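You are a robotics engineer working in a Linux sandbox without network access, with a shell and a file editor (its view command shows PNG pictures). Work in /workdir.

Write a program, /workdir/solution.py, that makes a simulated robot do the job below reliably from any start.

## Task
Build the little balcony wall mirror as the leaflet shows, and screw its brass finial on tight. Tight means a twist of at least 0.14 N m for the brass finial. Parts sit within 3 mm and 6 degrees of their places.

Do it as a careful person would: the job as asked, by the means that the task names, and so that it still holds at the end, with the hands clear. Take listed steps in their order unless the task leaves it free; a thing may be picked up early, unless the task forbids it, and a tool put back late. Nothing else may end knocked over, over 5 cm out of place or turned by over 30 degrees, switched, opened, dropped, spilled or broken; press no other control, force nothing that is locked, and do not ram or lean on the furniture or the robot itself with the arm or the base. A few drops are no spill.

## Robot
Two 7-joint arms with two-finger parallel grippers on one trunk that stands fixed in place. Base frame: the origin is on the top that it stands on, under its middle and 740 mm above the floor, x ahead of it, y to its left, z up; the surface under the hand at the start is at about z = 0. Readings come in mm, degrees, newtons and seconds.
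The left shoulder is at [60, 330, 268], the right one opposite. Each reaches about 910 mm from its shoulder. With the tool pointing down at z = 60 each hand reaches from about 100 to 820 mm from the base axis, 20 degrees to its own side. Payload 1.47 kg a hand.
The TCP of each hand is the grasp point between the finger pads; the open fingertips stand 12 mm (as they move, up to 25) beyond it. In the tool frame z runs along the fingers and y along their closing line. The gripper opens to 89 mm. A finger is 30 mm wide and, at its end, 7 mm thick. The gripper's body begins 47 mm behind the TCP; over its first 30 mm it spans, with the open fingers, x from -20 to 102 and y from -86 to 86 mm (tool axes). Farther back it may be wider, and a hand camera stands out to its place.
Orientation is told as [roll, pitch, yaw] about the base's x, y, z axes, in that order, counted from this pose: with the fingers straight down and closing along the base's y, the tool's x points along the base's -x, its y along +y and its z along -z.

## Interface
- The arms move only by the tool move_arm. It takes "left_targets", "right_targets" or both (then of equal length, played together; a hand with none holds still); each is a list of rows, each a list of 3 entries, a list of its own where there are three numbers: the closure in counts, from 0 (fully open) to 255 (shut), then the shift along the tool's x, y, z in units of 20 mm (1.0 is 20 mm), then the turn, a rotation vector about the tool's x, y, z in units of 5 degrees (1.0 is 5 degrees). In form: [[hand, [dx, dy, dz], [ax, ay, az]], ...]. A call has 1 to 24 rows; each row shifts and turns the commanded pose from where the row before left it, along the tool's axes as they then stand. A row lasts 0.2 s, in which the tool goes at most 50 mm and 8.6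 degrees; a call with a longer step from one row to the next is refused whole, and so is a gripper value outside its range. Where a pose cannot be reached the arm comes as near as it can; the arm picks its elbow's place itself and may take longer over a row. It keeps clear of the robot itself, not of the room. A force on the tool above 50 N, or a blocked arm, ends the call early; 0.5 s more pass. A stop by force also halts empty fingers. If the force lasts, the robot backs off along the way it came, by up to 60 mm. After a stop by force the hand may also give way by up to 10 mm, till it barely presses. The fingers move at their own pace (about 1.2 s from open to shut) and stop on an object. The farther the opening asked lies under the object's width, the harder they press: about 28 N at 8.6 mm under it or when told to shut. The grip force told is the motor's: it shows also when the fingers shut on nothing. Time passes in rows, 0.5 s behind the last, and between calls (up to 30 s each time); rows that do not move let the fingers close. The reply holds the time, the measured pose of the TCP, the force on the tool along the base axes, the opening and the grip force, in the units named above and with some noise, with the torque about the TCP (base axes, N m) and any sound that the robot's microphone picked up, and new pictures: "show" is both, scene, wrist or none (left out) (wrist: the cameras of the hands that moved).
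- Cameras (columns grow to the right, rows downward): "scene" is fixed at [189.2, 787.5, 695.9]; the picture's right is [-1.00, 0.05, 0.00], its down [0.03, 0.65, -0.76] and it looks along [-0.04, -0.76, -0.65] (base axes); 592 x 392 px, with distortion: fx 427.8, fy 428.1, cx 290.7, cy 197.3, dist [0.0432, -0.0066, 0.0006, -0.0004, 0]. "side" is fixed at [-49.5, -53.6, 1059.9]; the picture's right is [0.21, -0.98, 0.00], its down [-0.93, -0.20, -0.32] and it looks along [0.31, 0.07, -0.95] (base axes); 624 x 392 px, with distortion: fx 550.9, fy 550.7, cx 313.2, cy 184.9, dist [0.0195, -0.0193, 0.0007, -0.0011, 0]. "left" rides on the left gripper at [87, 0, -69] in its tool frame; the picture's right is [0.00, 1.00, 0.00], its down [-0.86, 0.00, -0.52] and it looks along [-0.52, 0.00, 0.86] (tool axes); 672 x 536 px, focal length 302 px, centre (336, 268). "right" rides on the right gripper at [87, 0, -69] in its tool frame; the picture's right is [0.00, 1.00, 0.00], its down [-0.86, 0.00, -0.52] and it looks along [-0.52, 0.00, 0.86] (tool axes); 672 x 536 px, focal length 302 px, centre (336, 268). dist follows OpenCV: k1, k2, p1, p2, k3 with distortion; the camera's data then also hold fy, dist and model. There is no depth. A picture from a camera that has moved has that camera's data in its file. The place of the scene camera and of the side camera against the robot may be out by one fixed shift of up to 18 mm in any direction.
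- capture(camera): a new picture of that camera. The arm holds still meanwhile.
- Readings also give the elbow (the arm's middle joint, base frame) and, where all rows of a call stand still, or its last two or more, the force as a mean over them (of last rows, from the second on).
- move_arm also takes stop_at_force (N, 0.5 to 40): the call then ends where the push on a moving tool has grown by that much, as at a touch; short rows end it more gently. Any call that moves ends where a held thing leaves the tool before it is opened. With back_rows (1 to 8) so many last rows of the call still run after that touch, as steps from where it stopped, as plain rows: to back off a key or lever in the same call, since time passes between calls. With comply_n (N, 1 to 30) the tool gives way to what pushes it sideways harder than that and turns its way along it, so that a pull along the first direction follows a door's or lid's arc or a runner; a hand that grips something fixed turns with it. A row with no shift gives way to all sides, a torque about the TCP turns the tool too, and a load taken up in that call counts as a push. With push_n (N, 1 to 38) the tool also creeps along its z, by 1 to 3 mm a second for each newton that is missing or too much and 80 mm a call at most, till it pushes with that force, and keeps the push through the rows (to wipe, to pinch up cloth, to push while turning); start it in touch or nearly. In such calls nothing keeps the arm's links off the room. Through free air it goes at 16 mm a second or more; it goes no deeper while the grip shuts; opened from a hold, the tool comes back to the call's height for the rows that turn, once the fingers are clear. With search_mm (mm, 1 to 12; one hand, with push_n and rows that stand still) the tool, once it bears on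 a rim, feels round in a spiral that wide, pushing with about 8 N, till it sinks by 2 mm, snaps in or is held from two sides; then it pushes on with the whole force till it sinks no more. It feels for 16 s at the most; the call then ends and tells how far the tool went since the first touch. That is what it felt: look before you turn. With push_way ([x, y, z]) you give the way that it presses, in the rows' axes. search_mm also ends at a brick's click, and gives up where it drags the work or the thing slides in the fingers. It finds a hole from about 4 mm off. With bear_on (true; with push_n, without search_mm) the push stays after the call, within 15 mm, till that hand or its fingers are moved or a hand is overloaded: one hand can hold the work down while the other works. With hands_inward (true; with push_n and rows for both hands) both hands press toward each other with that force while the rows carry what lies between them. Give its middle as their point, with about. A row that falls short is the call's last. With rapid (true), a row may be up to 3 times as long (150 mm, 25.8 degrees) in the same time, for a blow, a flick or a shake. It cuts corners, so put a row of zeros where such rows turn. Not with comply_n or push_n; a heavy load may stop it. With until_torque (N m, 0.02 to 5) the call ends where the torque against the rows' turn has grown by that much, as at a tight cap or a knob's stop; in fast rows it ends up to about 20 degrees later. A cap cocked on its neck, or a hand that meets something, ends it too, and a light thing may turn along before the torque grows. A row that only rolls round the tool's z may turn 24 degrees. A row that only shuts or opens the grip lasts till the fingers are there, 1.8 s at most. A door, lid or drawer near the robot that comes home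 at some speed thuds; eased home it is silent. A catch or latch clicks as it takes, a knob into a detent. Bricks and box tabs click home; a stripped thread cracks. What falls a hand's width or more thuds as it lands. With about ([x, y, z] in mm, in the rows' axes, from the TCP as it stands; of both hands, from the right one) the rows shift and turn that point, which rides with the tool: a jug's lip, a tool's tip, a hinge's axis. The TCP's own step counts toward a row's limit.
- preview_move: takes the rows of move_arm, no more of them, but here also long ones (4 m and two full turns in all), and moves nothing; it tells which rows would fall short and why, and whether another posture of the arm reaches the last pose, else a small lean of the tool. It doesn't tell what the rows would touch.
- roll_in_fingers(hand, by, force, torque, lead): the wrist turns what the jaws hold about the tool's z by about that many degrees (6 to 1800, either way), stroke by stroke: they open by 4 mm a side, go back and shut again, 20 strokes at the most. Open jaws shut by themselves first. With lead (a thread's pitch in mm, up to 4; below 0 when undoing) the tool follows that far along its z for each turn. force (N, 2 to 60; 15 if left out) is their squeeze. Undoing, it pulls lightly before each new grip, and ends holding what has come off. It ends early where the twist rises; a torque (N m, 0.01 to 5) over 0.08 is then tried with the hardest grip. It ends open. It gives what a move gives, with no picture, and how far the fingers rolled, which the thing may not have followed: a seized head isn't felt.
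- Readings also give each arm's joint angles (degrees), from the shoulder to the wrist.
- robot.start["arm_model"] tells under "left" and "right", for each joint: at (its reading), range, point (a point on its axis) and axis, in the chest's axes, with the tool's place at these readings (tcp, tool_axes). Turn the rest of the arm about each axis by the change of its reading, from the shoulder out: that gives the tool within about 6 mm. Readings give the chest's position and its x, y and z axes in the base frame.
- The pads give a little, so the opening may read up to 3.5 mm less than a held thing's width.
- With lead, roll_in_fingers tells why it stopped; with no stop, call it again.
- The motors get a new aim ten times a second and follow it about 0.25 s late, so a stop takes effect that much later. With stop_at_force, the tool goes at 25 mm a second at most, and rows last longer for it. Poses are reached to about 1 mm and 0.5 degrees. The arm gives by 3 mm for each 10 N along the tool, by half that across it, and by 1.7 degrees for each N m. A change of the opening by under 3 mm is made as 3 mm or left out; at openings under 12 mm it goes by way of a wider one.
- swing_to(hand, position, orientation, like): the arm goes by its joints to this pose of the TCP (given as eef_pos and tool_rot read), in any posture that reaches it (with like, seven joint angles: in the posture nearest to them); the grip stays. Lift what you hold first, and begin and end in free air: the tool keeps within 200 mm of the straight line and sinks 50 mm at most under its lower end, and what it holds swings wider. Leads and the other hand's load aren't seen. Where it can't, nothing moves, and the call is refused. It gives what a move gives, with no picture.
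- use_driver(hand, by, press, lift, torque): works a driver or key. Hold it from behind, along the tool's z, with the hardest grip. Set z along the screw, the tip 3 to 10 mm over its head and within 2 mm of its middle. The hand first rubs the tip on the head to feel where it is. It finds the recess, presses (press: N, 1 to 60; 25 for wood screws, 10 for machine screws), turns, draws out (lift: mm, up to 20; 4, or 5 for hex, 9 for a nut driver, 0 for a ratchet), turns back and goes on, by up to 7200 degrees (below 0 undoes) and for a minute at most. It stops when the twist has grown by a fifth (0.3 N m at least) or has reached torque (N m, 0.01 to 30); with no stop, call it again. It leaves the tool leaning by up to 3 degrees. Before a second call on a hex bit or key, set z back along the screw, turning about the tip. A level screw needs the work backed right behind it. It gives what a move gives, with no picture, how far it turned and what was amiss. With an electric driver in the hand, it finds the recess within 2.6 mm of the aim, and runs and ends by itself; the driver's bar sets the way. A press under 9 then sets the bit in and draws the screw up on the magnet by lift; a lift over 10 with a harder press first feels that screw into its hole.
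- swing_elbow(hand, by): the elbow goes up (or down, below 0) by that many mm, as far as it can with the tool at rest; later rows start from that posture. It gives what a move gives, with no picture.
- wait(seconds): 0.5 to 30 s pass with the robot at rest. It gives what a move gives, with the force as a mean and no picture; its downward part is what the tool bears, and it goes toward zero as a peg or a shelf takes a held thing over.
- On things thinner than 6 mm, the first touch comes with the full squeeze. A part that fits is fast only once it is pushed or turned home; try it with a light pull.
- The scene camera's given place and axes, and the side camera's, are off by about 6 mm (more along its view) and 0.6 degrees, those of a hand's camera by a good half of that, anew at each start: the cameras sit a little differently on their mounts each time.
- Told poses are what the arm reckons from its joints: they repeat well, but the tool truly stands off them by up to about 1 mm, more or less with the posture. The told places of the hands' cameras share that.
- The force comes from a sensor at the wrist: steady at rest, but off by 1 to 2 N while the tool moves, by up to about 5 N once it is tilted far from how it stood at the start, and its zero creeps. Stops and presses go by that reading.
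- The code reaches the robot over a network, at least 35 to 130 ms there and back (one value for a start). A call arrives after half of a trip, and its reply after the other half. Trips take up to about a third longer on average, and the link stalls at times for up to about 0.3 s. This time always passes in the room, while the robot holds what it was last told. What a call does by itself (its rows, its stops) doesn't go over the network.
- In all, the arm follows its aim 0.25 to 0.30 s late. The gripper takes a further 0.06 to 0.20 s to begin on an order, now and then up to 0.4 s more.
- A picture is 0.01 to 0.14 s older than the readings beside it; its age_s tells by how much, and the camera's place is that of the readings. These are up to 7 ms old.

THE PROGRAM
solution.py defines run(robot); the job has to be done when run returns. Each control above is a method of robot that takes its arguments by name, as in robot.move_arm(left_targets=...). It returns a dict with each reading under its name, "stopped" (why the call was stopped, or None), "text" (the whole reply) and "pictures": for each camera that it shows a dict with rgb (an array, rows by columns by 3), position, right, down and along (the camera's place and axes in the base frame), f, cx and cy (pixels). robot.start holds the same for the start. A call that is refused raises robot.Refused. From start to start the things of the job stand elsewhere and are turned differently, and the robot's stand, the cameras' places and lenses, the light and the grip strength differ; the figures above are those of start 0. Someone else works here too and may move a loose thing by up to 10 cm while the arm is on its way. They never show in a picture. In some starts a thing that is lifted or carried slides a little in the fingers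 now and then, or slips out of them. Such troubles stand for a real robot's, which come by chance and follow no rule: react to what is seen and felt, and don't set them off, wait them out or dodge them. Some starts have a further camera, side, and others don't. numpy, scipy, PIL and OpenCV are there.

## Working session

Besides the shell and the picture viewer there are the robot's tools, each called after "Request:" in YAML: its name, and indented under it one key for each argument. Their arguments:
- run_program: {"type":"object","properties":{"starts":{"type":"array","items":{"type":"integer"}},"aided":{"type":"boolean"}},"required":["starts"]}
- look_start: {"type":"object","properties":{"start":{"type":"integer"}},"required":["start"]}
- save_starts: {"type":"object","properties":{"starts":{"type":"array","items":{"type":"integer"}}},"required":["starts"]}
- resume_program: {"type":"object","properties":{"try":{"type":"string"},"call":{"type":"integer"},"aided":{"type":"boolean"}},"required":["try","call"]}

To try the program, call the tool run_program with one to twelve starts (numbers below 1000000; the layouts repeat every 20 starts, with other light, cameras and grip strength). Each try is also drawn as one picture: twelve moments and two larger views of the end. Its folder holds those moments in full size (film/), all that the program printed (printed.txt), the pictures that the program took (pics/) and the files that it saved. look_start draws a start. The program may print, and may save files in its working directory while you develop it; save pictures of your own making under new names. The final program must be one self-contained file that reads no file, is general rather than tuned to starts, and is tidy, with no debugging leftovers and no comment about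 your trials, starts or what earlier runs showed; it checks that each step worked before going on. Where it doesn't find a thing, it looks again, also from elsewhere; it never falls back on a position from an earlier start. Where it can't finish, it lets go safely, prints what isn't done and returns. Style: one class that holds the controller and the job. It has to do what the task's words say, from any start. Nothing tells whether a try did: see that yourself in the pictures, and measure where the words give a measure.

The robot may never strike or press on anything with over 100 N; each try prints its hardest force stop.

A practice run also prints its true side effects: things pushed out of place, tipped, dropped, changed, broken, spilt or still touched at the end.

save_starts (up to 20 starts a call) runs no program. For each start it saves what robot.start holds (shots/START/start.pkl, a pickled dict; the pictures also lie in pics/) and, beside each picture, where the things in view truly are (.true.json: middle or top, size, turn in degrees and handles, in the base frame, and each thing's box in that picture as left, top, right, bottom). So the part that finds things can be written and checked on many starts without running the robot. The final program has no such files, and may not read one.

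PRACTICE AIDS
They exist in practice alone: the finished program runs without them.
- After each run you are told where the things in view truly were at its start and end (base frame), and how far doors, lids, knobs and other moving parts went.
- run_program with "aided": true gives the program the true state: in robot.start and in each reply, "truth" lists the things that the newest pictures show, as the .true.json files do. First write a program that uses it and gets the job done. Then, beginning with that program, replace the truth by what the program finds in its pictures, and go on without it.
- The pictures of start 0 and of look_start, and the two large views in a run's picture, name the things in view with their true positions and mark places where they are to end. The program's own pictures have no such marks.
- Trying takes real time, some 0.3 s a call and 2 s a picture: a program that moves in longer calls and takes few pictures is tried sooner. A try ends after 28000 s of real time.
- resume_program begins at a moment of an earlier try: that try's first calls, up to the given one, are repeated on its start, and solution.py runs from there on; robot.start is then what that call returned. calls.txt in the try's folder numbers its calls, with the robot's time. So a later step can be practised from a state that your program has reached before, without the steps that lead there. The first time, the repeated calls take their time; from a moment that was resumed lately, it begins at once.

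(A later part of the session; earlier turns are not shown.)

```bash
cd /workdir; wc -l src/*.py; cat src/10_geometry.py src/20_shapes.py
```

```text
   98 src/10_geometry.py
  272 src/20_shapes.py
  276 src/30_vision.py
  108 src/35_arms.py
   89 src/38_plan.py
  215 src/40_core.py
  180 src/50_look.py
  128 src/60_handle.py
   86 src/65_pick.py
  172 src/70_place.py
   61 src/80_job.py
 1685 total
"""Builds the balcony wall mirror: short railings, long railing, pillars, canopy, dome, finial.

Lengths are in mm and angles in degrees. A pose is a 4 x 4 matrix in the base frame.
Every thing is found by fitting its shape to the pictures of the hand cameras.
"""
import contextlib
import functools
import itertools
from types import SimpleNamespace as Record

import cv2
import numpy as np
from scipy.optimize import least_squares
from scipy.spatial.transform import Rotation

inverse = np.linalg.inv
norm = np.linalg.norm
UP = np.array([0.0, 0.0, 1.0])


# ---------------------------------------------------------------- poses

def frame(place=(0, 0, 0), roll=0.0, pitch=0.0, yaw=0.0):
    pose = np.eye(4)
    pose[:3, :3] = Rotation.from_euler("xyz", [roll, pitch, yaw], degrees=True).as_matrix()
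    pose[:3, 3] = place
    return pose


def pose_of(place, axes):
    pose = frame(place)
    pose[:3, :3] = Rotation.from_matrix(np.transpose(axes)).as_matrix()
    return pose


def twist(vector):
    """The pose given by a shift and a rotation vector."""
    pose = np.eye(4)
    pose[:3, :3] = cv2.Rodrigues(np.radians(np.asarray(vector[3:6], float)))[0]
    pose[:3, 3] = vector[:3]
    return pose


def untwist(pose):
    return np.r_[pose[:3, 3], Rotation.from_matrix(pose[:3, :3]).as_rotvec(degrees=True)]


def shifted(pose, shift):
    """The pose moved along the base's axes."""
    pose = pose.copy()
    pose[:3, 3] += shift
    return pose


def between(start, goal, share):
    pose = start @ twist(untwist(inverse(start) @ goal) * [0, 0, 0, share, share, share])
    return shifted(pose, share * (goal[:3, 3] - start[:3, 3]))


def line(start, goal):
    """Poses about every 20 mm along the straight way."""
    return [between(start, goal, share) for share in np.linspace(0, 1, int(apart(start, goal)[0] / 20) + 4)]


def apart(one, other):
    """Distance and angle between two poses."""
    step = untwist(inverse(one) @ other)
    return norm(step[:3]), norm(step[3:])


def carry(pose, points):
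    return np.asarray(points, float) @ pose[:3, :3].T + pose[:3, 3]


def bearing(vector):
    return np.degrees(np.arctan2(vector[1], vector[0]))


def wrapped(angle):
    return (angle + 180) % 360 - 180


def tilt_of(pose):
    return np.degrees(np.arccos(np.clip(pose[2, 2], -1, 1)))


def heading_of(tool):
    return bearing(tool[:3, 1]) - 90


FINGERS_DOWN = np.diag([-1.0, 1.0, -1.0, 1.0])


def tool_pose(place, heading, lean=0.0):
    """The hand camera looks toward the heading; a lean above 0 raises the camera's side."""
    return frame(place, 0, lean, heading) @ FINGERS_DOWN


# ---------------------------------------------------------------- shapes

BLUE, PINK, RED, YELLOW, BRASS, WHITE = range(6)


def solid(x, y, z, rounding=0.0):
    """A box by its three spans (a lone number is a span about 0), its upright corners rounded."""
    spans = np.array([(-s, s) if np.isscalar(s) else sorted(s) for s in (x, y, z)], float)
    return Record(low=spans[:, 0], high=spans[:, 1], rounding=rounding)


def rod(radius, z, x=0.0, y=0.0):
    return solid((x - radius, x + radius), (y - radius, y + radius), z, radius)


def edge(start, end, normal, colour, hollow=False, spacing=3.0):
    """Samples of a sharp edge, as rows of point, direction, face normal, colour and kind.

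    Seen from outside, the face lies to the left of the edge. Beyond a hollow edge it is darker.
    """
    start, end = np.array(start, float), np.array(end, float)
    length = norm(end - start)
    count = max(2, round(length / spacing))
    return [np.r_[start + (end - start) * (i + 0.5) / count, (end - start) / length, normal, colour, hollow]
            for i in range(count)]


def rectangle(x, y, z, colour, inset=1.0, spacing=3.0):
    """The four edges of a level face, short of its corners."""
    (x0, x1), (y0, y1) = x, y
    sides = [((x0 + inset, y0), (x1 - inset, y0)), ((x1, y0 + inset), (x1, y1 - inset)),
             ((x1 - inset, y1), (x0 + inset, y1)), ((x0, y1 - inset), (x0, y0 + inset))]
    return [row for a, b in sides for row in edge((*a, z), (*b, z), UP, colour, spacing=spacing)]


def circle(radius, z, colour, face, x=0.0, y=0.0, count=16):
    """A round edge of a "top" or "bottom" face, of a "hole", or of the wall "above" or "below" it."""
    rows = []
    for angle in np.linspace(0, 2 * np.pi, count, endpoint=False):
        out = np.array([np.cos(angle), np.sin(angle), 0])
        normal, way = {"top": (UP, 1), "hole": (UP, -1), "bottom": (-UP, -1),
                       "above": (out, 1), "below": (out, -1)}[face]
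        rows.append(np.r_[(x, y, z) + radius * out, way * np.cross(UP, out), normal, colour, face == "hole"])
    return rows


def flank(profile, colour, spacing=2.0):
    """Samples of a turned surface, as rows of radius, height, radial and axial normal and colour."""
    rows = []
    for a, b in zip(np.array(profile, float), np.array(profile[1:], float)):
        length = norm(b - a)
        count = max(1, round(length / spacing))
        rows += [np.r_[a + (b - a) * (i + 0.5) / count, (b - a)[::-1] * (1, -1) / length, colour]
                 for i in range(count)]
    return rows


def surface(solids, spacing):
    """Points all over the solids."""
    clouds = []
    for box in solids:
        grids = [np.linspace(a, b, int((b - a) / spacing) + 2) for a, b in zip(box.low, box.high)]
        points = np.stack(np.meshgrid(*grids), -1).reshape(-1, 3)
        points = points[((points == box.low) | (points == box.high)).any(1)]
        core = np.clip(points[:, :2], box.low[:2] + box.rounding, box.high[:2] - box.rounding)
        out = points[:, :2] - core
        points[:, :2] = core + out * np.minimum(1, box.rounding / (norm(out, axis=1, keepdims=True) + 1e-9))
        clouds.append(points)
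    return np.vstack(clouds)


def turned(profile):
    angles = np.linspace(0, 2 * np.pi, 16, endpoint=False)
    return np.array([(r * np.cos(a), r * np.sin(a), z) for r, z in profile for a in angles])


def shape(colour, solids, edges, flanks=(), hull=None, period=360):
    """Solids block sight and motion, the hull spans what shows the colour, the look repeats by the period.

    Riders are other shapes, each with its pose on this one.
    """
    hull = surface(solids, 400.0) if hull is None else hull
    return Record(colour=colour, solids=solids, edges=np.array(edges), flanks=np.array(flanks).reshape(-1, 5),
                  hull=hull, middle=(hull.min(0) + hull.max(0)) / 2, points=surface(solids, 10.0), period=period,
                  riders=[])


def sill_shape():
    """The origin is on the table under the stud; the wall stands on the side of +y."""
    rows = rectangle((-85, 85), (-58, 36), 18, BLUE, inset=5, spacing=4.5)
    rows += rectangle((-72, 72), (26.2, 34), 118, BLUE, spacing=6)
    rows += edge((-12, 25, 118), (-12, -9, 118), UP, BLUE) + edge((12, -9, 118), (12, 25, 118), UP, BLUE)
    rows += edge((-11, -9.9, 118), (11, -9.9, 118), UP, BLUE)
    for s in (-1, 1):
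        low, high = (22, 114)[::s]
        rows += edge((s * 72, 26.2, low), (s * 72, 26.2, high), (0, -1, 0), BLUE, spacing=6)
        rows += edge((s * 72, 34, low), (s * 72, 34, high), (s, 0, 0), BLUE, spacing=6)
        rows += edge((-s * 60, -40 + s * 3.35, 18), (s * 60, -40 + s * 3.35, 18), UP, BLUE, True)
        rows += edge((s * 78.4, -40 + s * 2, 18), (s * 78.4, -40 - s * 2, 18), UP, BLUE, True)
        rows += circle(3.8, 18, BLUE, "hole", s * 46, -18, 12)
        for x in (-66, 66):
            front, back = (19, -35)[::s]
            rows += edge((x + s * 3.3, front, 18), (x + s * 3.3, back, 18), UP, BLUE, True)
            rows += edge((x - s * 2, -16 + s * 36.3, 18), (x + s * 2, -16 + s * 36.3, 18), UP, BLUE, True)
    body = [solid(85, (-58, 36), (0, 18), 4), solid(72, (26.2, 34), (18, 118)), solid(12, (-9.9, 26.2), (108, 118))]
    return shape(BLUE, body + [rod(3, (118, 176))], rows, flank([(3, 142), (3, 174)], BRASS), surface(body, 400.0))


def railing_shape(half, notches, depth, period):
    """The origin is under the middle; the notches are open at the top, or at the bottom."""
    ends = np.sort(np.r_[-half, half, np.add(notches, 4.7), np.add(notches, -4.7)]).reshape(-1, 2)
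    tops, feet = (ends, [(-half, half)]) if depth[1] > 19 else ([(-half, half)], ends)
    rows = []
    for span in tops:
        rows += rectangle(span, (-3, 3), 38, PINK, inset=0.8, spacing=2)
    for s in (-1, 1):
        for a, b in feet:
            a, b = (b - 1, a + 1)[::s]
            rows += edge((a, s * 3, 0), (b, s * 3, 0), (0, s, 0), PINK)
        for a, b in tops:
            a, b = (a + 1, b - 1)[::s]
            rows += edge((a, s * 3, 38), (b, s * 3, 38), (0, s, 0), PINK)
        rows += edge((s * half, -2 * s, 0), (s * half, 2 * s, 0), (s, 0, 0), PINK, spacing=0.6)
        rows += edge((s * half, -2 * s, 38), (s * half, 2 * s, 38), UP, PINK, spacing=0.8)
        for side in (-1, 1):
            low, high = (1, 37)[::s * side]
            rows += edge((s * half, side * 3, low), (s * half, side * 3, high), (s, 0, 0), PINK)
            rows += edge((s * half, side * 3, high), (s * half, side * 3, low), (0, side, 0), PINK)
            low, high = (depth[0] + 2, depth[1] - 2)[::s * side]
            for x in np.subtract(notches, s * 3.4):
                rows += edge((x, side * 3, high), (x, side * 3, low), (0, side, 0), PINK, spacing=1.5)
    posts = np.sort(np.r_[-half, half, np.add(notches, 3.4), np.add(notches, -3.4)]).reshape(-1, 2)
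    solids = [solid(span, 3, depth) for span in posts] + [solid(half, 3, (19, 38 - max(depth, key=lambda z: abs(z - 19))))]
    return shape(PINK, solids, rows, period=period)


def pillar_shape():
    """The origin is at the end of the lower tenon."""
    flanks = flank([(8.5, 10), (8.5, 18)], YELLOW, 1.0) + flank([(8.5, 100), (8.5, 108)], YELLOW, 1.0)
    flanks += flank([(6.8, 34), (6.8, 84)], YELLOW, 4.0)
    rows = circle(8.5, 9, YELLOW, "above", count=24) + circle(8.5, 109, YELLOW, "top", count=24)
    rows += circle(8.5, 109, YELLOW, "below") + circle(8.5, 9, YELLOW, "bottom")
    for z in (51, 67):
        rows += circle(7.0, z - 1.1, YELLOW, "below") + circle(7.0, z + 1.1, YELLOW, "above")
    solids = [rod(3.5, (0, 118)), rod(6.7, (9, 109)), rod(8.5, (9, 19)), rod(8.5, (99, 109))]
    return shape(YELLOW, solids, rows, flanks, turned([(8, 9), (8, 109)]), period=0)


def canopy_shape():
    """The origin is under the stud's hole; the pillars' holes lie on the side of -y."""
    rows = rectangle((-80, 80), (-50, 36), 10, RED, inset=5) + rectangle((-27, 27), (-27, 27), 22, YELLOW, spacing=2)
    rows += circle(3.35, 22, YELLOW, "hole")
    for s in (-1, 1):
        rows += [np.r_[row[:10], 0] for row in circle(4.4, 10, RED, "hole", s * 46, -18)]
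    plate = solid(80, (-50, 36), (0, 10), 4)
    return shape(RED, [plate, solid(27, 27, (10, 22))], rows, hull=surface([plate], 400.0))


def dome_shape():
    """The origin is under the hole."""
    angles = np.radians(np.arange(3, 76, 3))
    profile = list(zip(25.1 * np.cos(angles), 8.8 + 19.9 * np.sin(angles)))
    rows = circle(3.35, 27.2, WHITE, "hole") + circle(25.1, 11, WHITE, "above", count=48)
    rows += circle(25.2, 10.5, WHITE, "top", count=48)
    solids = [rod(24.5, (4, 10.5)), rod(18, (0, 22)), rod(8, (0, 26))]
    return shape(WHITE, solids, rows, flank(profile, WHITE, 0.5), turned(profile + [(18, 0)]), period=0)


def finial_shape():
    """The origin is under the hole."""
    profile = [(10.1, 0.6), (10.1, 13.2), (4.3, 17.5), (7, 21.5), (1, 32)]
    flanks = flank(profile[:2], BRASS, 0.8) + flank([(6.7, 22), (1.5, 31.1)], BRASS, 0.8)
    rows = circle(10.1, 0.1, BRASS, "above", count=32) + circle(10.1, 0.1, BRASS, "bottom", count=20)
    rows += circle(10.1, 13.6, BRASS, "top", count=32) + circle(7, 21.5, BRASS, "bottom", count=12)
    solids = [rod(10.1, (0, 13.6)), rod(4.3, (13, 26)), rod(1, (26, 32))]
    return shape(BRASS, solids, rows, flanks, turned(profile), period=0)


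def tray_shape(x, y, pegs=()):
    rims = [solid(x, (s * (y - 5), s * y), (0, 13)) for s in (-1, 1)]
    rims += [solid((s * (x - 5), s * x), y, (0, 13)) for s in (-1, 1)]
    rows = rectangle((-x, x), (-y, y), 13, WHITE, inset=14, spacing=6)
    return shape(WHITE, [solid(x, y, (0, 5))] + rims + [rod(2.5, (0, 12), *peg) for peg in pegs], rows, period=180)


def leaflet_shape():
    """The origin is in the middle of the lower edge, with z out of the printed face."""
    corners = [(-210, 190, 0), (-210, 0, 0), (210, 0, 0), (210, 190, 0)]
    rows = [row for a, b in zip(corners, corners[1:]) for row in edge(a, b, UP, WHITE, spacing=6)]
    return shape(WHITE, [solid(210, (0, 313), (-100, 0))], rows, hull=surface([solid(210, (0, 313), 1)], 400.0))


SHAPES = {
    "leaflet": leaflet_shape(),
    "railing tray": tray_shape(105, 90),
    "canopy tray": tray_shape(105, 100, [(55, -62), (-55, 62)]),
    "sill": sill_shape(),
    "canopy": canopy_shape(),
    "long railing": railing_shape(78, [-66, 66], (0, 19), 180),
    "short railing": railing_shape(36, [-24], (19, 38), 360),
    "pillar": pillar_shape(),
    "dome": dome_shape(),
    "finial": finial_shape(),
}
TRAYS = ("railing tray", "canopy tray")
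RAILINGS = ("long railing", "short railing")
PAIRS = ("short railing", "pillar")

# Kinds that may be taken for each other are sorted out together; earlier families mask the later ones.
FAMILIES = [("leaflet",), ("sill",), TRAYS, ("canopy",), RAILINGS, ("pillar",), ("dome",), ("finial",)]

# The ways in which a thing can rest on a floor at z = 0.
POSTURES = {kind: [frame()] for kind in SHAPES}
POSTURES["leaflet"] = [frame(roll=58)]
POSTURES["pillar"] = [frame((0, 0, 2)), frame((0, 0, 8.5), pitch=90)]
POSTURES["finial"] += [frame((0, 0, 10.1), pitch=90), frame((0, 0, 14.4), pitch=112)]
POSTURES["long railing"] += [frame((0, 0, 3), roll=90)]
POSTURES["short railing"] += [frame((0, 0, 3), roll=90), frame((0, 0, 3), roll=-90)]


def with_riders(model, riders):
    hull = np.vstack([model.hull] + [carry(seat, rider.hull) for seat, rider in riders])
    return Record(**{**vars(model), "riders": riders, "hull": hull})


@functools.lru_cache(maxsize=None)
def likenesses(kind):
    """The turns about its own z after which a thing looks the same."""
    return [frame(yaw=angle) for angle in range(0, 360, SHAPES[kind].period or 15)]


def fingertip(gap):
    """How far the fingertips stand beyond the TCP."""
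    return np.sqrt(55.0 ** 2 - (gap / 2 - 8.9) ** 2) - 30.0


def gripper_solids(gap):
    """Fingers, links and the front of the body, then the rest of the hand, in the tool's frame."""
    tip, half = fingertip(gap), gap / 2
    solids = [solid(20.5, 49.5, (-78, -47), 10)]
    for s in (-1, 1):
        solids += [solid(15, (s * half, s * (half + 7)), (tip - 39, tip)),
                   solid(12, (s * (half + 7), s * (half + 13.5)), (tip - 39, tip - 9)),
                   solid(14, (s * (half + 2), s * (half + 18)), (-48, tip - 39)),
                   solid(8, (s * (half + 18), s * (54 + 0.38 * gap)), (-50 - 0.42 * gap, tip - 49))]
    rest = [solid(26, 50, (-120, -78), 12), solid(38, 48, (-165, -120), 25), rod(43, (-290, -165)),
            solid((-55, -25), 16, (-123, -80)), solid((72, 111), 15, (-100, -61)), solid((30, 75), 6, (-128, -90))]
    return solids, rest


def distance(points, box):
    """From each point to the solid; below 0 inside it."""
    out = np.maximum(box.low - points, points - box.high)
    flat = out[:, :2] + box.rounding
    side = norm(np.maximum(flat, 0), axis=1) + np.minimum(flat.max(1), 0) - box.rounding
    both = np.stack([side, out[:, 2]], 1)
    return norm(np.maximum(both, 0), axis=1) + np.minimum(both.max(1), 0)


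def hidden(eye, points, solids, margin):
    """Which points the solids, grown by the margin, hide from the eye."""
    rays = eye - points
    rays[np.abs(rays) < 1e-9] = 1e-9
    blocked = np.zeros(len(points), bool)
    for box in solids:
        grow = margin - np.array([0.3, 0.3, 0]) * box.rounding * (margin < 0)
        a, b = (box.low - grow - points) / rays, (box.high + grow - points) / rays
        enter, leave = np.minimum(a, b).max(1), np.maximum(a, b).min(1)
        blocked |= (leave > np.maximum(enter, 0)) & (enter < 1)
    return blocked
```

```bash
cd /workdir; cat src/30_vision.py
```

```text
# ---------------------------------------------------------------- pictures

def ramp(value, low, high):
    return np.clip((value - low) / (high - low), 0, 1)


def hues(rgb):
    """Red over green, green over blue, and brightness, as logarithms."""
    logs = np.log(np.maximum(rgb, 0) + 6)
    return logs[..., 0] - logs[..., 1], logs[..., 1] - logs[..., 2], logs[..., 1]


def colour_gains(rgb):
    """Gains that take the colour cast out of a picture which shows mostly the wooden top."""
    warm, deep, light = hues(cv2.blur(rgb, (5, 5))[:480:4, ::4].astype(float))
    wood = (light > 4.1) & (np.abs(warm - 0.3) < 0.25) & (np.abs(deep - 0.38) < 0.33)
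    if wood.mean() < 0.1:
        return np.ones(3)
    wood &= warm + deep > np.median((warm + deep)[wood])
    return np.exp([0.17 - np.median(warm[wood]), 0, np.median(deep[wood]) - 0.25])


def likeness(rgb):
    """How much each pixel is like each of the colours, from 0 to 1, along a new last axis."""
    warm, deep, light = hues(rgb)
    return np.stack([
        ramp(-warm - deep, 0.25, 0.55),
        ramp(warm, 0.27, 0.47) * ramp(-deep, -0.05, 0.1),
        ramp(warm, 0.5, 0.75) * ramp(0.3 - np.abs(deep - 0.15), -0.1, 0.05),
        ramp(deep, 0.55, 0.85) * ramp(-warm, -0.75, -0.55),
        ramp(deep, 0.4, 0.62) * ramp(-warm, -0.9, -0.7),
        ramp(-np.abs(warm + deep), -0.29, -0.17) * ramp(light, 3.8, 4.2),
    ], -1)


def project(view, points):
    local = carry(inverse(view.camera), points)
    return local[:, :2] / np.maximum(local[:, 2:], 1.0) * view.focal + view.centre


def ground(view, pixel, height):
    """The point at that height which the pixel shows."""
    ray = (pixel - view.centre) / view.focal @ view.camera[:3, :2].T + view.camera[:3, 2]
    return view.camera[:3, 3] + ray * (height - view.camera[2, 3]) / np.minimum(ray[..., 2:], -0.05)


def contour(model, eye):
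    """The edge points that face the eye, their outward normals across the line of sight, colours, kinds."""
    points, along, normals = model.edges[:, 0:3], model.edges[:, 3:6], model.edges[:, 6:9]
    sight = eye - points
    sight /= norm(sight, axis=1, keepdims=True)
    across = np.cross(along, sight)
    facing = ((normals * sight).sum(1) > 0.1) & (norm(across, axis=1) > 0.2)
    rows = [np.c_[points, across, model.edges[:, 9:]][facing]]
    radius, height, radial, axial, colour = model.flanks.T
    cosine = (radius - axial * (eye[2] - height) / radial) / max(norm(eye[:2]), 1e-6)
    for side in (-1, 1):
        angle = np.arctan2(eye[1], eye[0]) + side * np.arccos(np.clip(cosine, -1, 1))
        out = np.c_[np.cos(angle), np.sin(angle)]
        rows.append(np.c_[out * radius[:, None], height, out * radial[:, None], axial, colour,
                          0 * colour][np.abs(cosine) < 1])
    rows = np.vstack(rows)
    return rows[~hidden(eye, rows[:, :3], model.solids, -0.3)]


def in_sight(view, points, blockers, margin):
    free = np.ones(len(points), bool)
    for place, solids in blockers:
        back = inverse(place)
        free &= ~hidden(carry(back, view.camera[:3, 3]), carry(back, points), solids, margin)
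    return free


def visible_contour(view, model, pose, blockers):
    """The contour in the base frame, without what lies outside the picture or behind the blockers."""
    members, parts = [(pose, model)] + [(pose @ seat, rider) for seat, rider in model.riders], []
    for place, member in members:
        rows = contour(member, carry(inverse(place), view.camera[:3, 3]))
        rows[:, :3], rows[:, 3:6] = carry(place, rows[:, :3]), rows[:, 3:6] @ place[:3, :3].T
        others = [(other, body.solids) for other, body in members if other is not place]
        parts.append(rows[in_sight(view, rows[:, :3], others, 0.3)])
    rows = np.vstack(parts)
    pixels = project(view, rows[:, :3])
    keep = ((pixels > 3) & (pixels < np.array(view.image.shape[1::-1]) - (4, 38))).all(1)
    keep &= in_sight(view, rows[:, :3], blockers, 1.0)
    return rows[keep], keep.mean() if len(keep) else 0.0


def find_edges(view, pixels, normals, colours, hollow, reach):
    """Along each normal: the offset, in its lengths, of the likeliest edge, and how clear it is (0 to 1)."""
    width = int(np.clip(round(reach * 0.8), 5, 8))
    steps = np.arange(-2 * reach - width - 1, 2 * reach + width + 1.1) / 2
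    lines = 0
    for aside in (-0.8, 0.8):
        spots = (pixels[:, None] + steps[None, :, None] * normals[:, None]
                 + aside * (normals[:, ::-1] * (-1, 1))[:, None]).astype(np.float32)
        lines = lines + cv2.remap(view.image, spots[..., 0], spots[..., 1], cv2.INTER_CUBIC,
                                  borderMode=cv2.BORDER_REPLICATE) / 2
    every = np.arange(len(pixels))
    inner = np.arange(width + 1, len(steps) - width - 1)
    slope = np.pad(norm(lines[:, 2:] - lines[:, :-2], axis=2), ((0, 0), (1, 1)))

    def sides(values):
        return (sum(values[:, inner - k] for k in range(2, width + 1)) / (width - 1),
                sum(values[:, inner + k] for k in range(2, width + 1)) / (width - 1))

    own, beyond = sides(likeness(lines)[every, :, colours.astype(int)])
    light, light_beyond = sides(lines.mean(2) + 15)
    sharp = ramp(slope[:, inner] / (light + light_beyond), 0.01, 0.06)
    score = np.where(hollow[:, None] > 0, ramp(1 - light_beyond / light, 0.02, 0.3) * (0.3 + 0.7 * own),
                     np.maximum(own - beyond, 0.55 * own)) * sharp
    score *= (slope[:, inner] >= slope[:, inner - 1]) & (slope[:, inner] > slope[:, inner + 1])
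    strength = slope[:, inner] / (slope[:, inner].max(1, keepdims=True) + 1e-6)
    best = (score * (0.1 + 0.9 * strength) * np.exp(-0.5 * (steps[inner] / (0.8 * reach)) ** 2)).argmax(1)
    before, peak, after = (slope[every, inner[best] + k] for k in (-1, 0, 1))
    fine = np.clip(0.25 * (before - after) / np.minimum(before - 2 * peak + after, -1e-6), -0.25, 0.25)
    return steps[inner[best]] + fine, score[every, best]


def fit(view, model, guess, pivot, spread, blockers=(), reaches=(8, 5, 3, 2, 2)):
    """Draws the model onto the picture's edges.

    The pose may differ from the guess by about the spread: three shifts and three turns, in the pivot's frame.
    Blur and glare swell or shrink a whole outline a little, which is fitted along.
    The result tells the pose, the share of its contour in sight, and the share of that which matches.
    """
    change, local, firmness = np.zeros(7), inverse(pivot) @ guess, 1 / np.square((*spread, 0.3))
    to_camera = inverse(view.camera) @ pivot
    result = Record(pose=guess, seen=0.0, match=0.0, change=change)
    for reach in reaches:
        pose = pivot @ twist(change) @ local
        rows, seen = visible_contour(view, model, pose, blockers)
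        if len(rows) < 12:
            return Record(pose=guess, seen=0.0, match=0.0, change=0 * change)
        pixels = project(view, rows[:, :3])
        normals = (rows[:, 3:6] @ view.camera[:3, :3])[:, :2]
        normals /= norm(normals, axis=1, keepdims=True)
        stride = np.maximum(1, view.focal / 1.7 / carry(inverse(view.camera), rows[:, :3])[:, 2])
        offsets, scores = find_edges(view, pixels, normals * stride[:, None], rows[:, 6], rows[:, 7], reach)
        planes = np.c_[normals, -(((pixels - view.centre) * normals).sum(1) + offsets * stride) / view.focal]
        fixed = carry(local @ inverse(pose), rows[:, :3])
        for _ in range(4):
            points = carry(twist(change), fixed)
            in_camera = carry(to_camera, points)
            scale = view.focal / in_camera[:, 2] / stride
            misses = (planes * in_camera).sum(1) * scale + change[6] / stride
            pushes = planes @ to_camera[:3, :3] * scale[:, None]
            slopes = np.c_[pushes, np.radians(np.cross(points - change[:3], pushes)), 1 / stride]
            weights = ramp(scores, 0.1, 0.5) / (1 + (misses / (0.2 * reach)) ** 2) / (0.3 * reach) ** 2
            change = change - np.linalg.solve(slopes.T @ (slopes * weights[:, None]) + np.diag(firmness),
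                                              slopes.T @ (weights * misses) + firmness * change)
        good = ramp(scores, 0.1, 0.3) * ramp(-np.abs(misses), -1.2, -0.6)
        pose = pivot @ twist(change) @ local
        spin = untwist(inverse(guess) @ pose)[5] if model.period == 0 else 0
        result = Record(pose=pose @ frame(yaw=-spin), seen=seen, match=good.mean(), change=change)
    return result


def silhouette(view, obstacles):
    """Which pixels the solids cover."""
    mask = np.zeros(view.image.shape[:2], np.uint8)
    for pose, solids in obstacles:
        for box in solids:
            points = carry(pose, surface([box], max(box.high - box.low) / 4))
            points = points[carry(inverse(view.camera), points)[:, 2] > 25]
            if len(points):
                cv2.fillConvexPoly(mask, cv2.convexHull(project(view, points).round().astype(np.int32)), 1)
    return cv2.dilate(mask, np.ones((5, 5))) > 0


def evidence_of(view, kind, model, covered):
    """For each pixel, from -1 to 1, how much it speaks for the kind; 0 where that cannot be told."""
    colours = likeness(view.image)
    share = colours[..., [model.colour] + [rider.colour for _, rider in model.riders if rider.colour != WHITE]].max(2)
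    if kind == "dome":
        light = hues(view.image)[2]
        share = share * ramp(light - cv2.GaussianBlur(light, (0, 0), 18), -0.2, 0.2)
    elif model.colour == WHITE:
        share = colours.max(2)
    elif kind in ("sill", "canopy"):
        width = int(70 * view.focal / max(view.camera[2, 3], 150)) | 1
        share = cv2.morphologyEx(cv2.medianBlur(np.float32(share), 5), cv2.MORPH_CLOSE, np.ones((width, width)))
    evidence = np.where(covered, 0, 2 * share - 1).astype(np.float32)
    evidence[-36:] = 0
    return evidence


def best_cover(view, model, rests, evidence, seed, slack):
    """Lays the model's outline over the evidence near the seed; gives the best contrast (up to 1) and pose."""
    outlines = []
    for rest in rests:
        middle = carry(rest, model.middle)
        corners = project(view, carry(shifted(rest, ground(view, seed, middle[2]) - middle), model.hull))
        outlines.append(cv2.convexHull((corners - seed).astype(np.float32))[:, 0])
    span = min(max(np.abs(corners).max() for corners in outlines), 500)
    zoom = min(1.0, 36 / span)
    half, play = int(span * zoom) + 6, int(slack * span * zoom) + 2
    warp = np.c_[np.eye(2) * zoom, half + play - seed * zoom]
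    patch = cv2.warpAffine(cv2.blur(evidence, (int(1 / zoom) | 1,) * 2), warp, (2 * (half + play) + 1,) * 2)
    best = (-1.0, None, None)
    for rest, corners in zip(rests, outlines):
        stencil = np.zeros((2 * half + 1,) * 2, np.uint8)
        cv2.fillConvexPoly(stencil, ((corners * zoom + half) * 16).round().astype(np.int32), 1, cv2.LINE_8, 4)
        ring = cv2.dilate(stencil, np.ones((7, 7))) - stencil
        weights = np.float32(stencil / max(stencil.sum(), 1) - ring / max(ring.sum(), 1)) / 2
        _, score, _, place = cv2.minMaxLoc(cv2.matchTemplate(patch, weights, cv2.TM_CCORR))
        if score > best[0]:
            best = (score, rest, seed + (np.array(place) - play) / zoom)
    score, rest, pixel = best
    middle = carry(rest, model.middle)
    return score, shifted(rest, ground(view, pixel, middle[2]) - middle), pixel


def sightings(view, kind, model, postures, covered, blockers):
    """The places where the picture seems to show a thing of this kind, the likeliest first."""
    evidence = evidence_of(view, kind, model, covered)
    size = np.sort(np.ptp(model.hull, axis=0))[1:] * view.focal / max(view.camera[2, 3], 100)
    density = cv2.blur(np.maximum(evidence, 0), (int(size[0] * 0.6) | 1,) * 2)
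    density *= in_workspace(ground(view, np.indices(density.shape[::-1]).T, carry(postures[0], model.middle)[2]))
    found = []
    for _ in range(8):
        _, peak, _, seed = cv2.minMaxLoc(density)
        if peak < 0.1:
            break
        cv2.circle(density, seed, int(size[0] * 0.7), 0, -1)
        seed = np.array(seed, float)
        for posture in postures:
            turns = [0] if model.period == 0 and tilt_of(posture) < 1 else range(0, 360, 10)
            score, pose, pixel = best_cover(view, model, [frame(yaw=a) @ posture for a in turns], evidence, seed, 0.8)
            for turns in (range(-15, 16, 3), range(-3, 4)) if score > 0.2 else ():
                score, pose, pixel = best_cover(view, model, [frame(yaw=a) @ pose for a in turns], evidence, pixel, 0.2)
            if score < 0.3 or not in_workspace(pose[:3, 3]):
                continue
            taken = cv2.convexHull(project(view, carry(pose, model.hull)).astype(np.int32))
            cv2.fillConvexPoly(density, taken, 0)
            middle = frame(carry(pose, model.middle))
            for half_turn in (0, 180) if model.period == 360 and kind != "leaflet" else (0,):
                guess = middle @ frame(yaw=half_turn) @ inverse(middle) @ pose
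                result = fit(view, model, guess, middle, (8, 8, 3, 1, 1, 5), blockers, (6, 4, 3, 2, 2))
                result.score = score
                found.append(result)
    return sorted(found, key=lambda result: -result.score - result.match)


def in_workspace(points):
    return (points[..., 0] > -40) & (points[..., 0] < 660) & (np.abs(points[..., 1]) < 680)


def detail(view, kind, pose):
    """How many pixels across the thing shows."""
    size = np.ptp(SHAPES[kind].hull, axis=0).prod() ** (1 / 3)
    return size * view.focal / norm(carry(pose, SHAPES[kind].middle) - view.camera[:3, 3])


def overlap(one, other):
    """Whether two resting things claim the same ground."""
    prints = []
    for thing in (one, other):
        corners = carry(thing.pose, SHAPES[thing.kind].hull)[:, :2]
        corners = corners[:, None] + 4 * np.array([(1, 0), (0, 1), (-1, 0), (0, -1)])
        prints.append(cv2.convexHull(np.float32(corners).reshape(-1, 2)))
    return cv2.intersectConvexConvex(*prints)[0] > 0.25 * min(map(cv2.contourArea, prints))


def best_company(candidates, wanted):
    """The set of things with the most merit that do not overlap and has no more of a kind than wanted."""
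    options = []
    for kind, count in wanted.items():
        own = sorted((thing for thing in candidates if thing.kind == kind), key=lambda thing: -thing.merit)[:8]
        options.append([group for size in range(count + 1) for group in itertools.combinations(own, size)])
    companies = sorted((sum(groups, ()) for groups in itertools.product(*options)),
                       key=lambda company: -sum(thing.merit + 0.01 for thing in company))
    return next(company for company in companies
                if not any(overlap(*pair) for pair in itertools.combinations(company, 2)))
```

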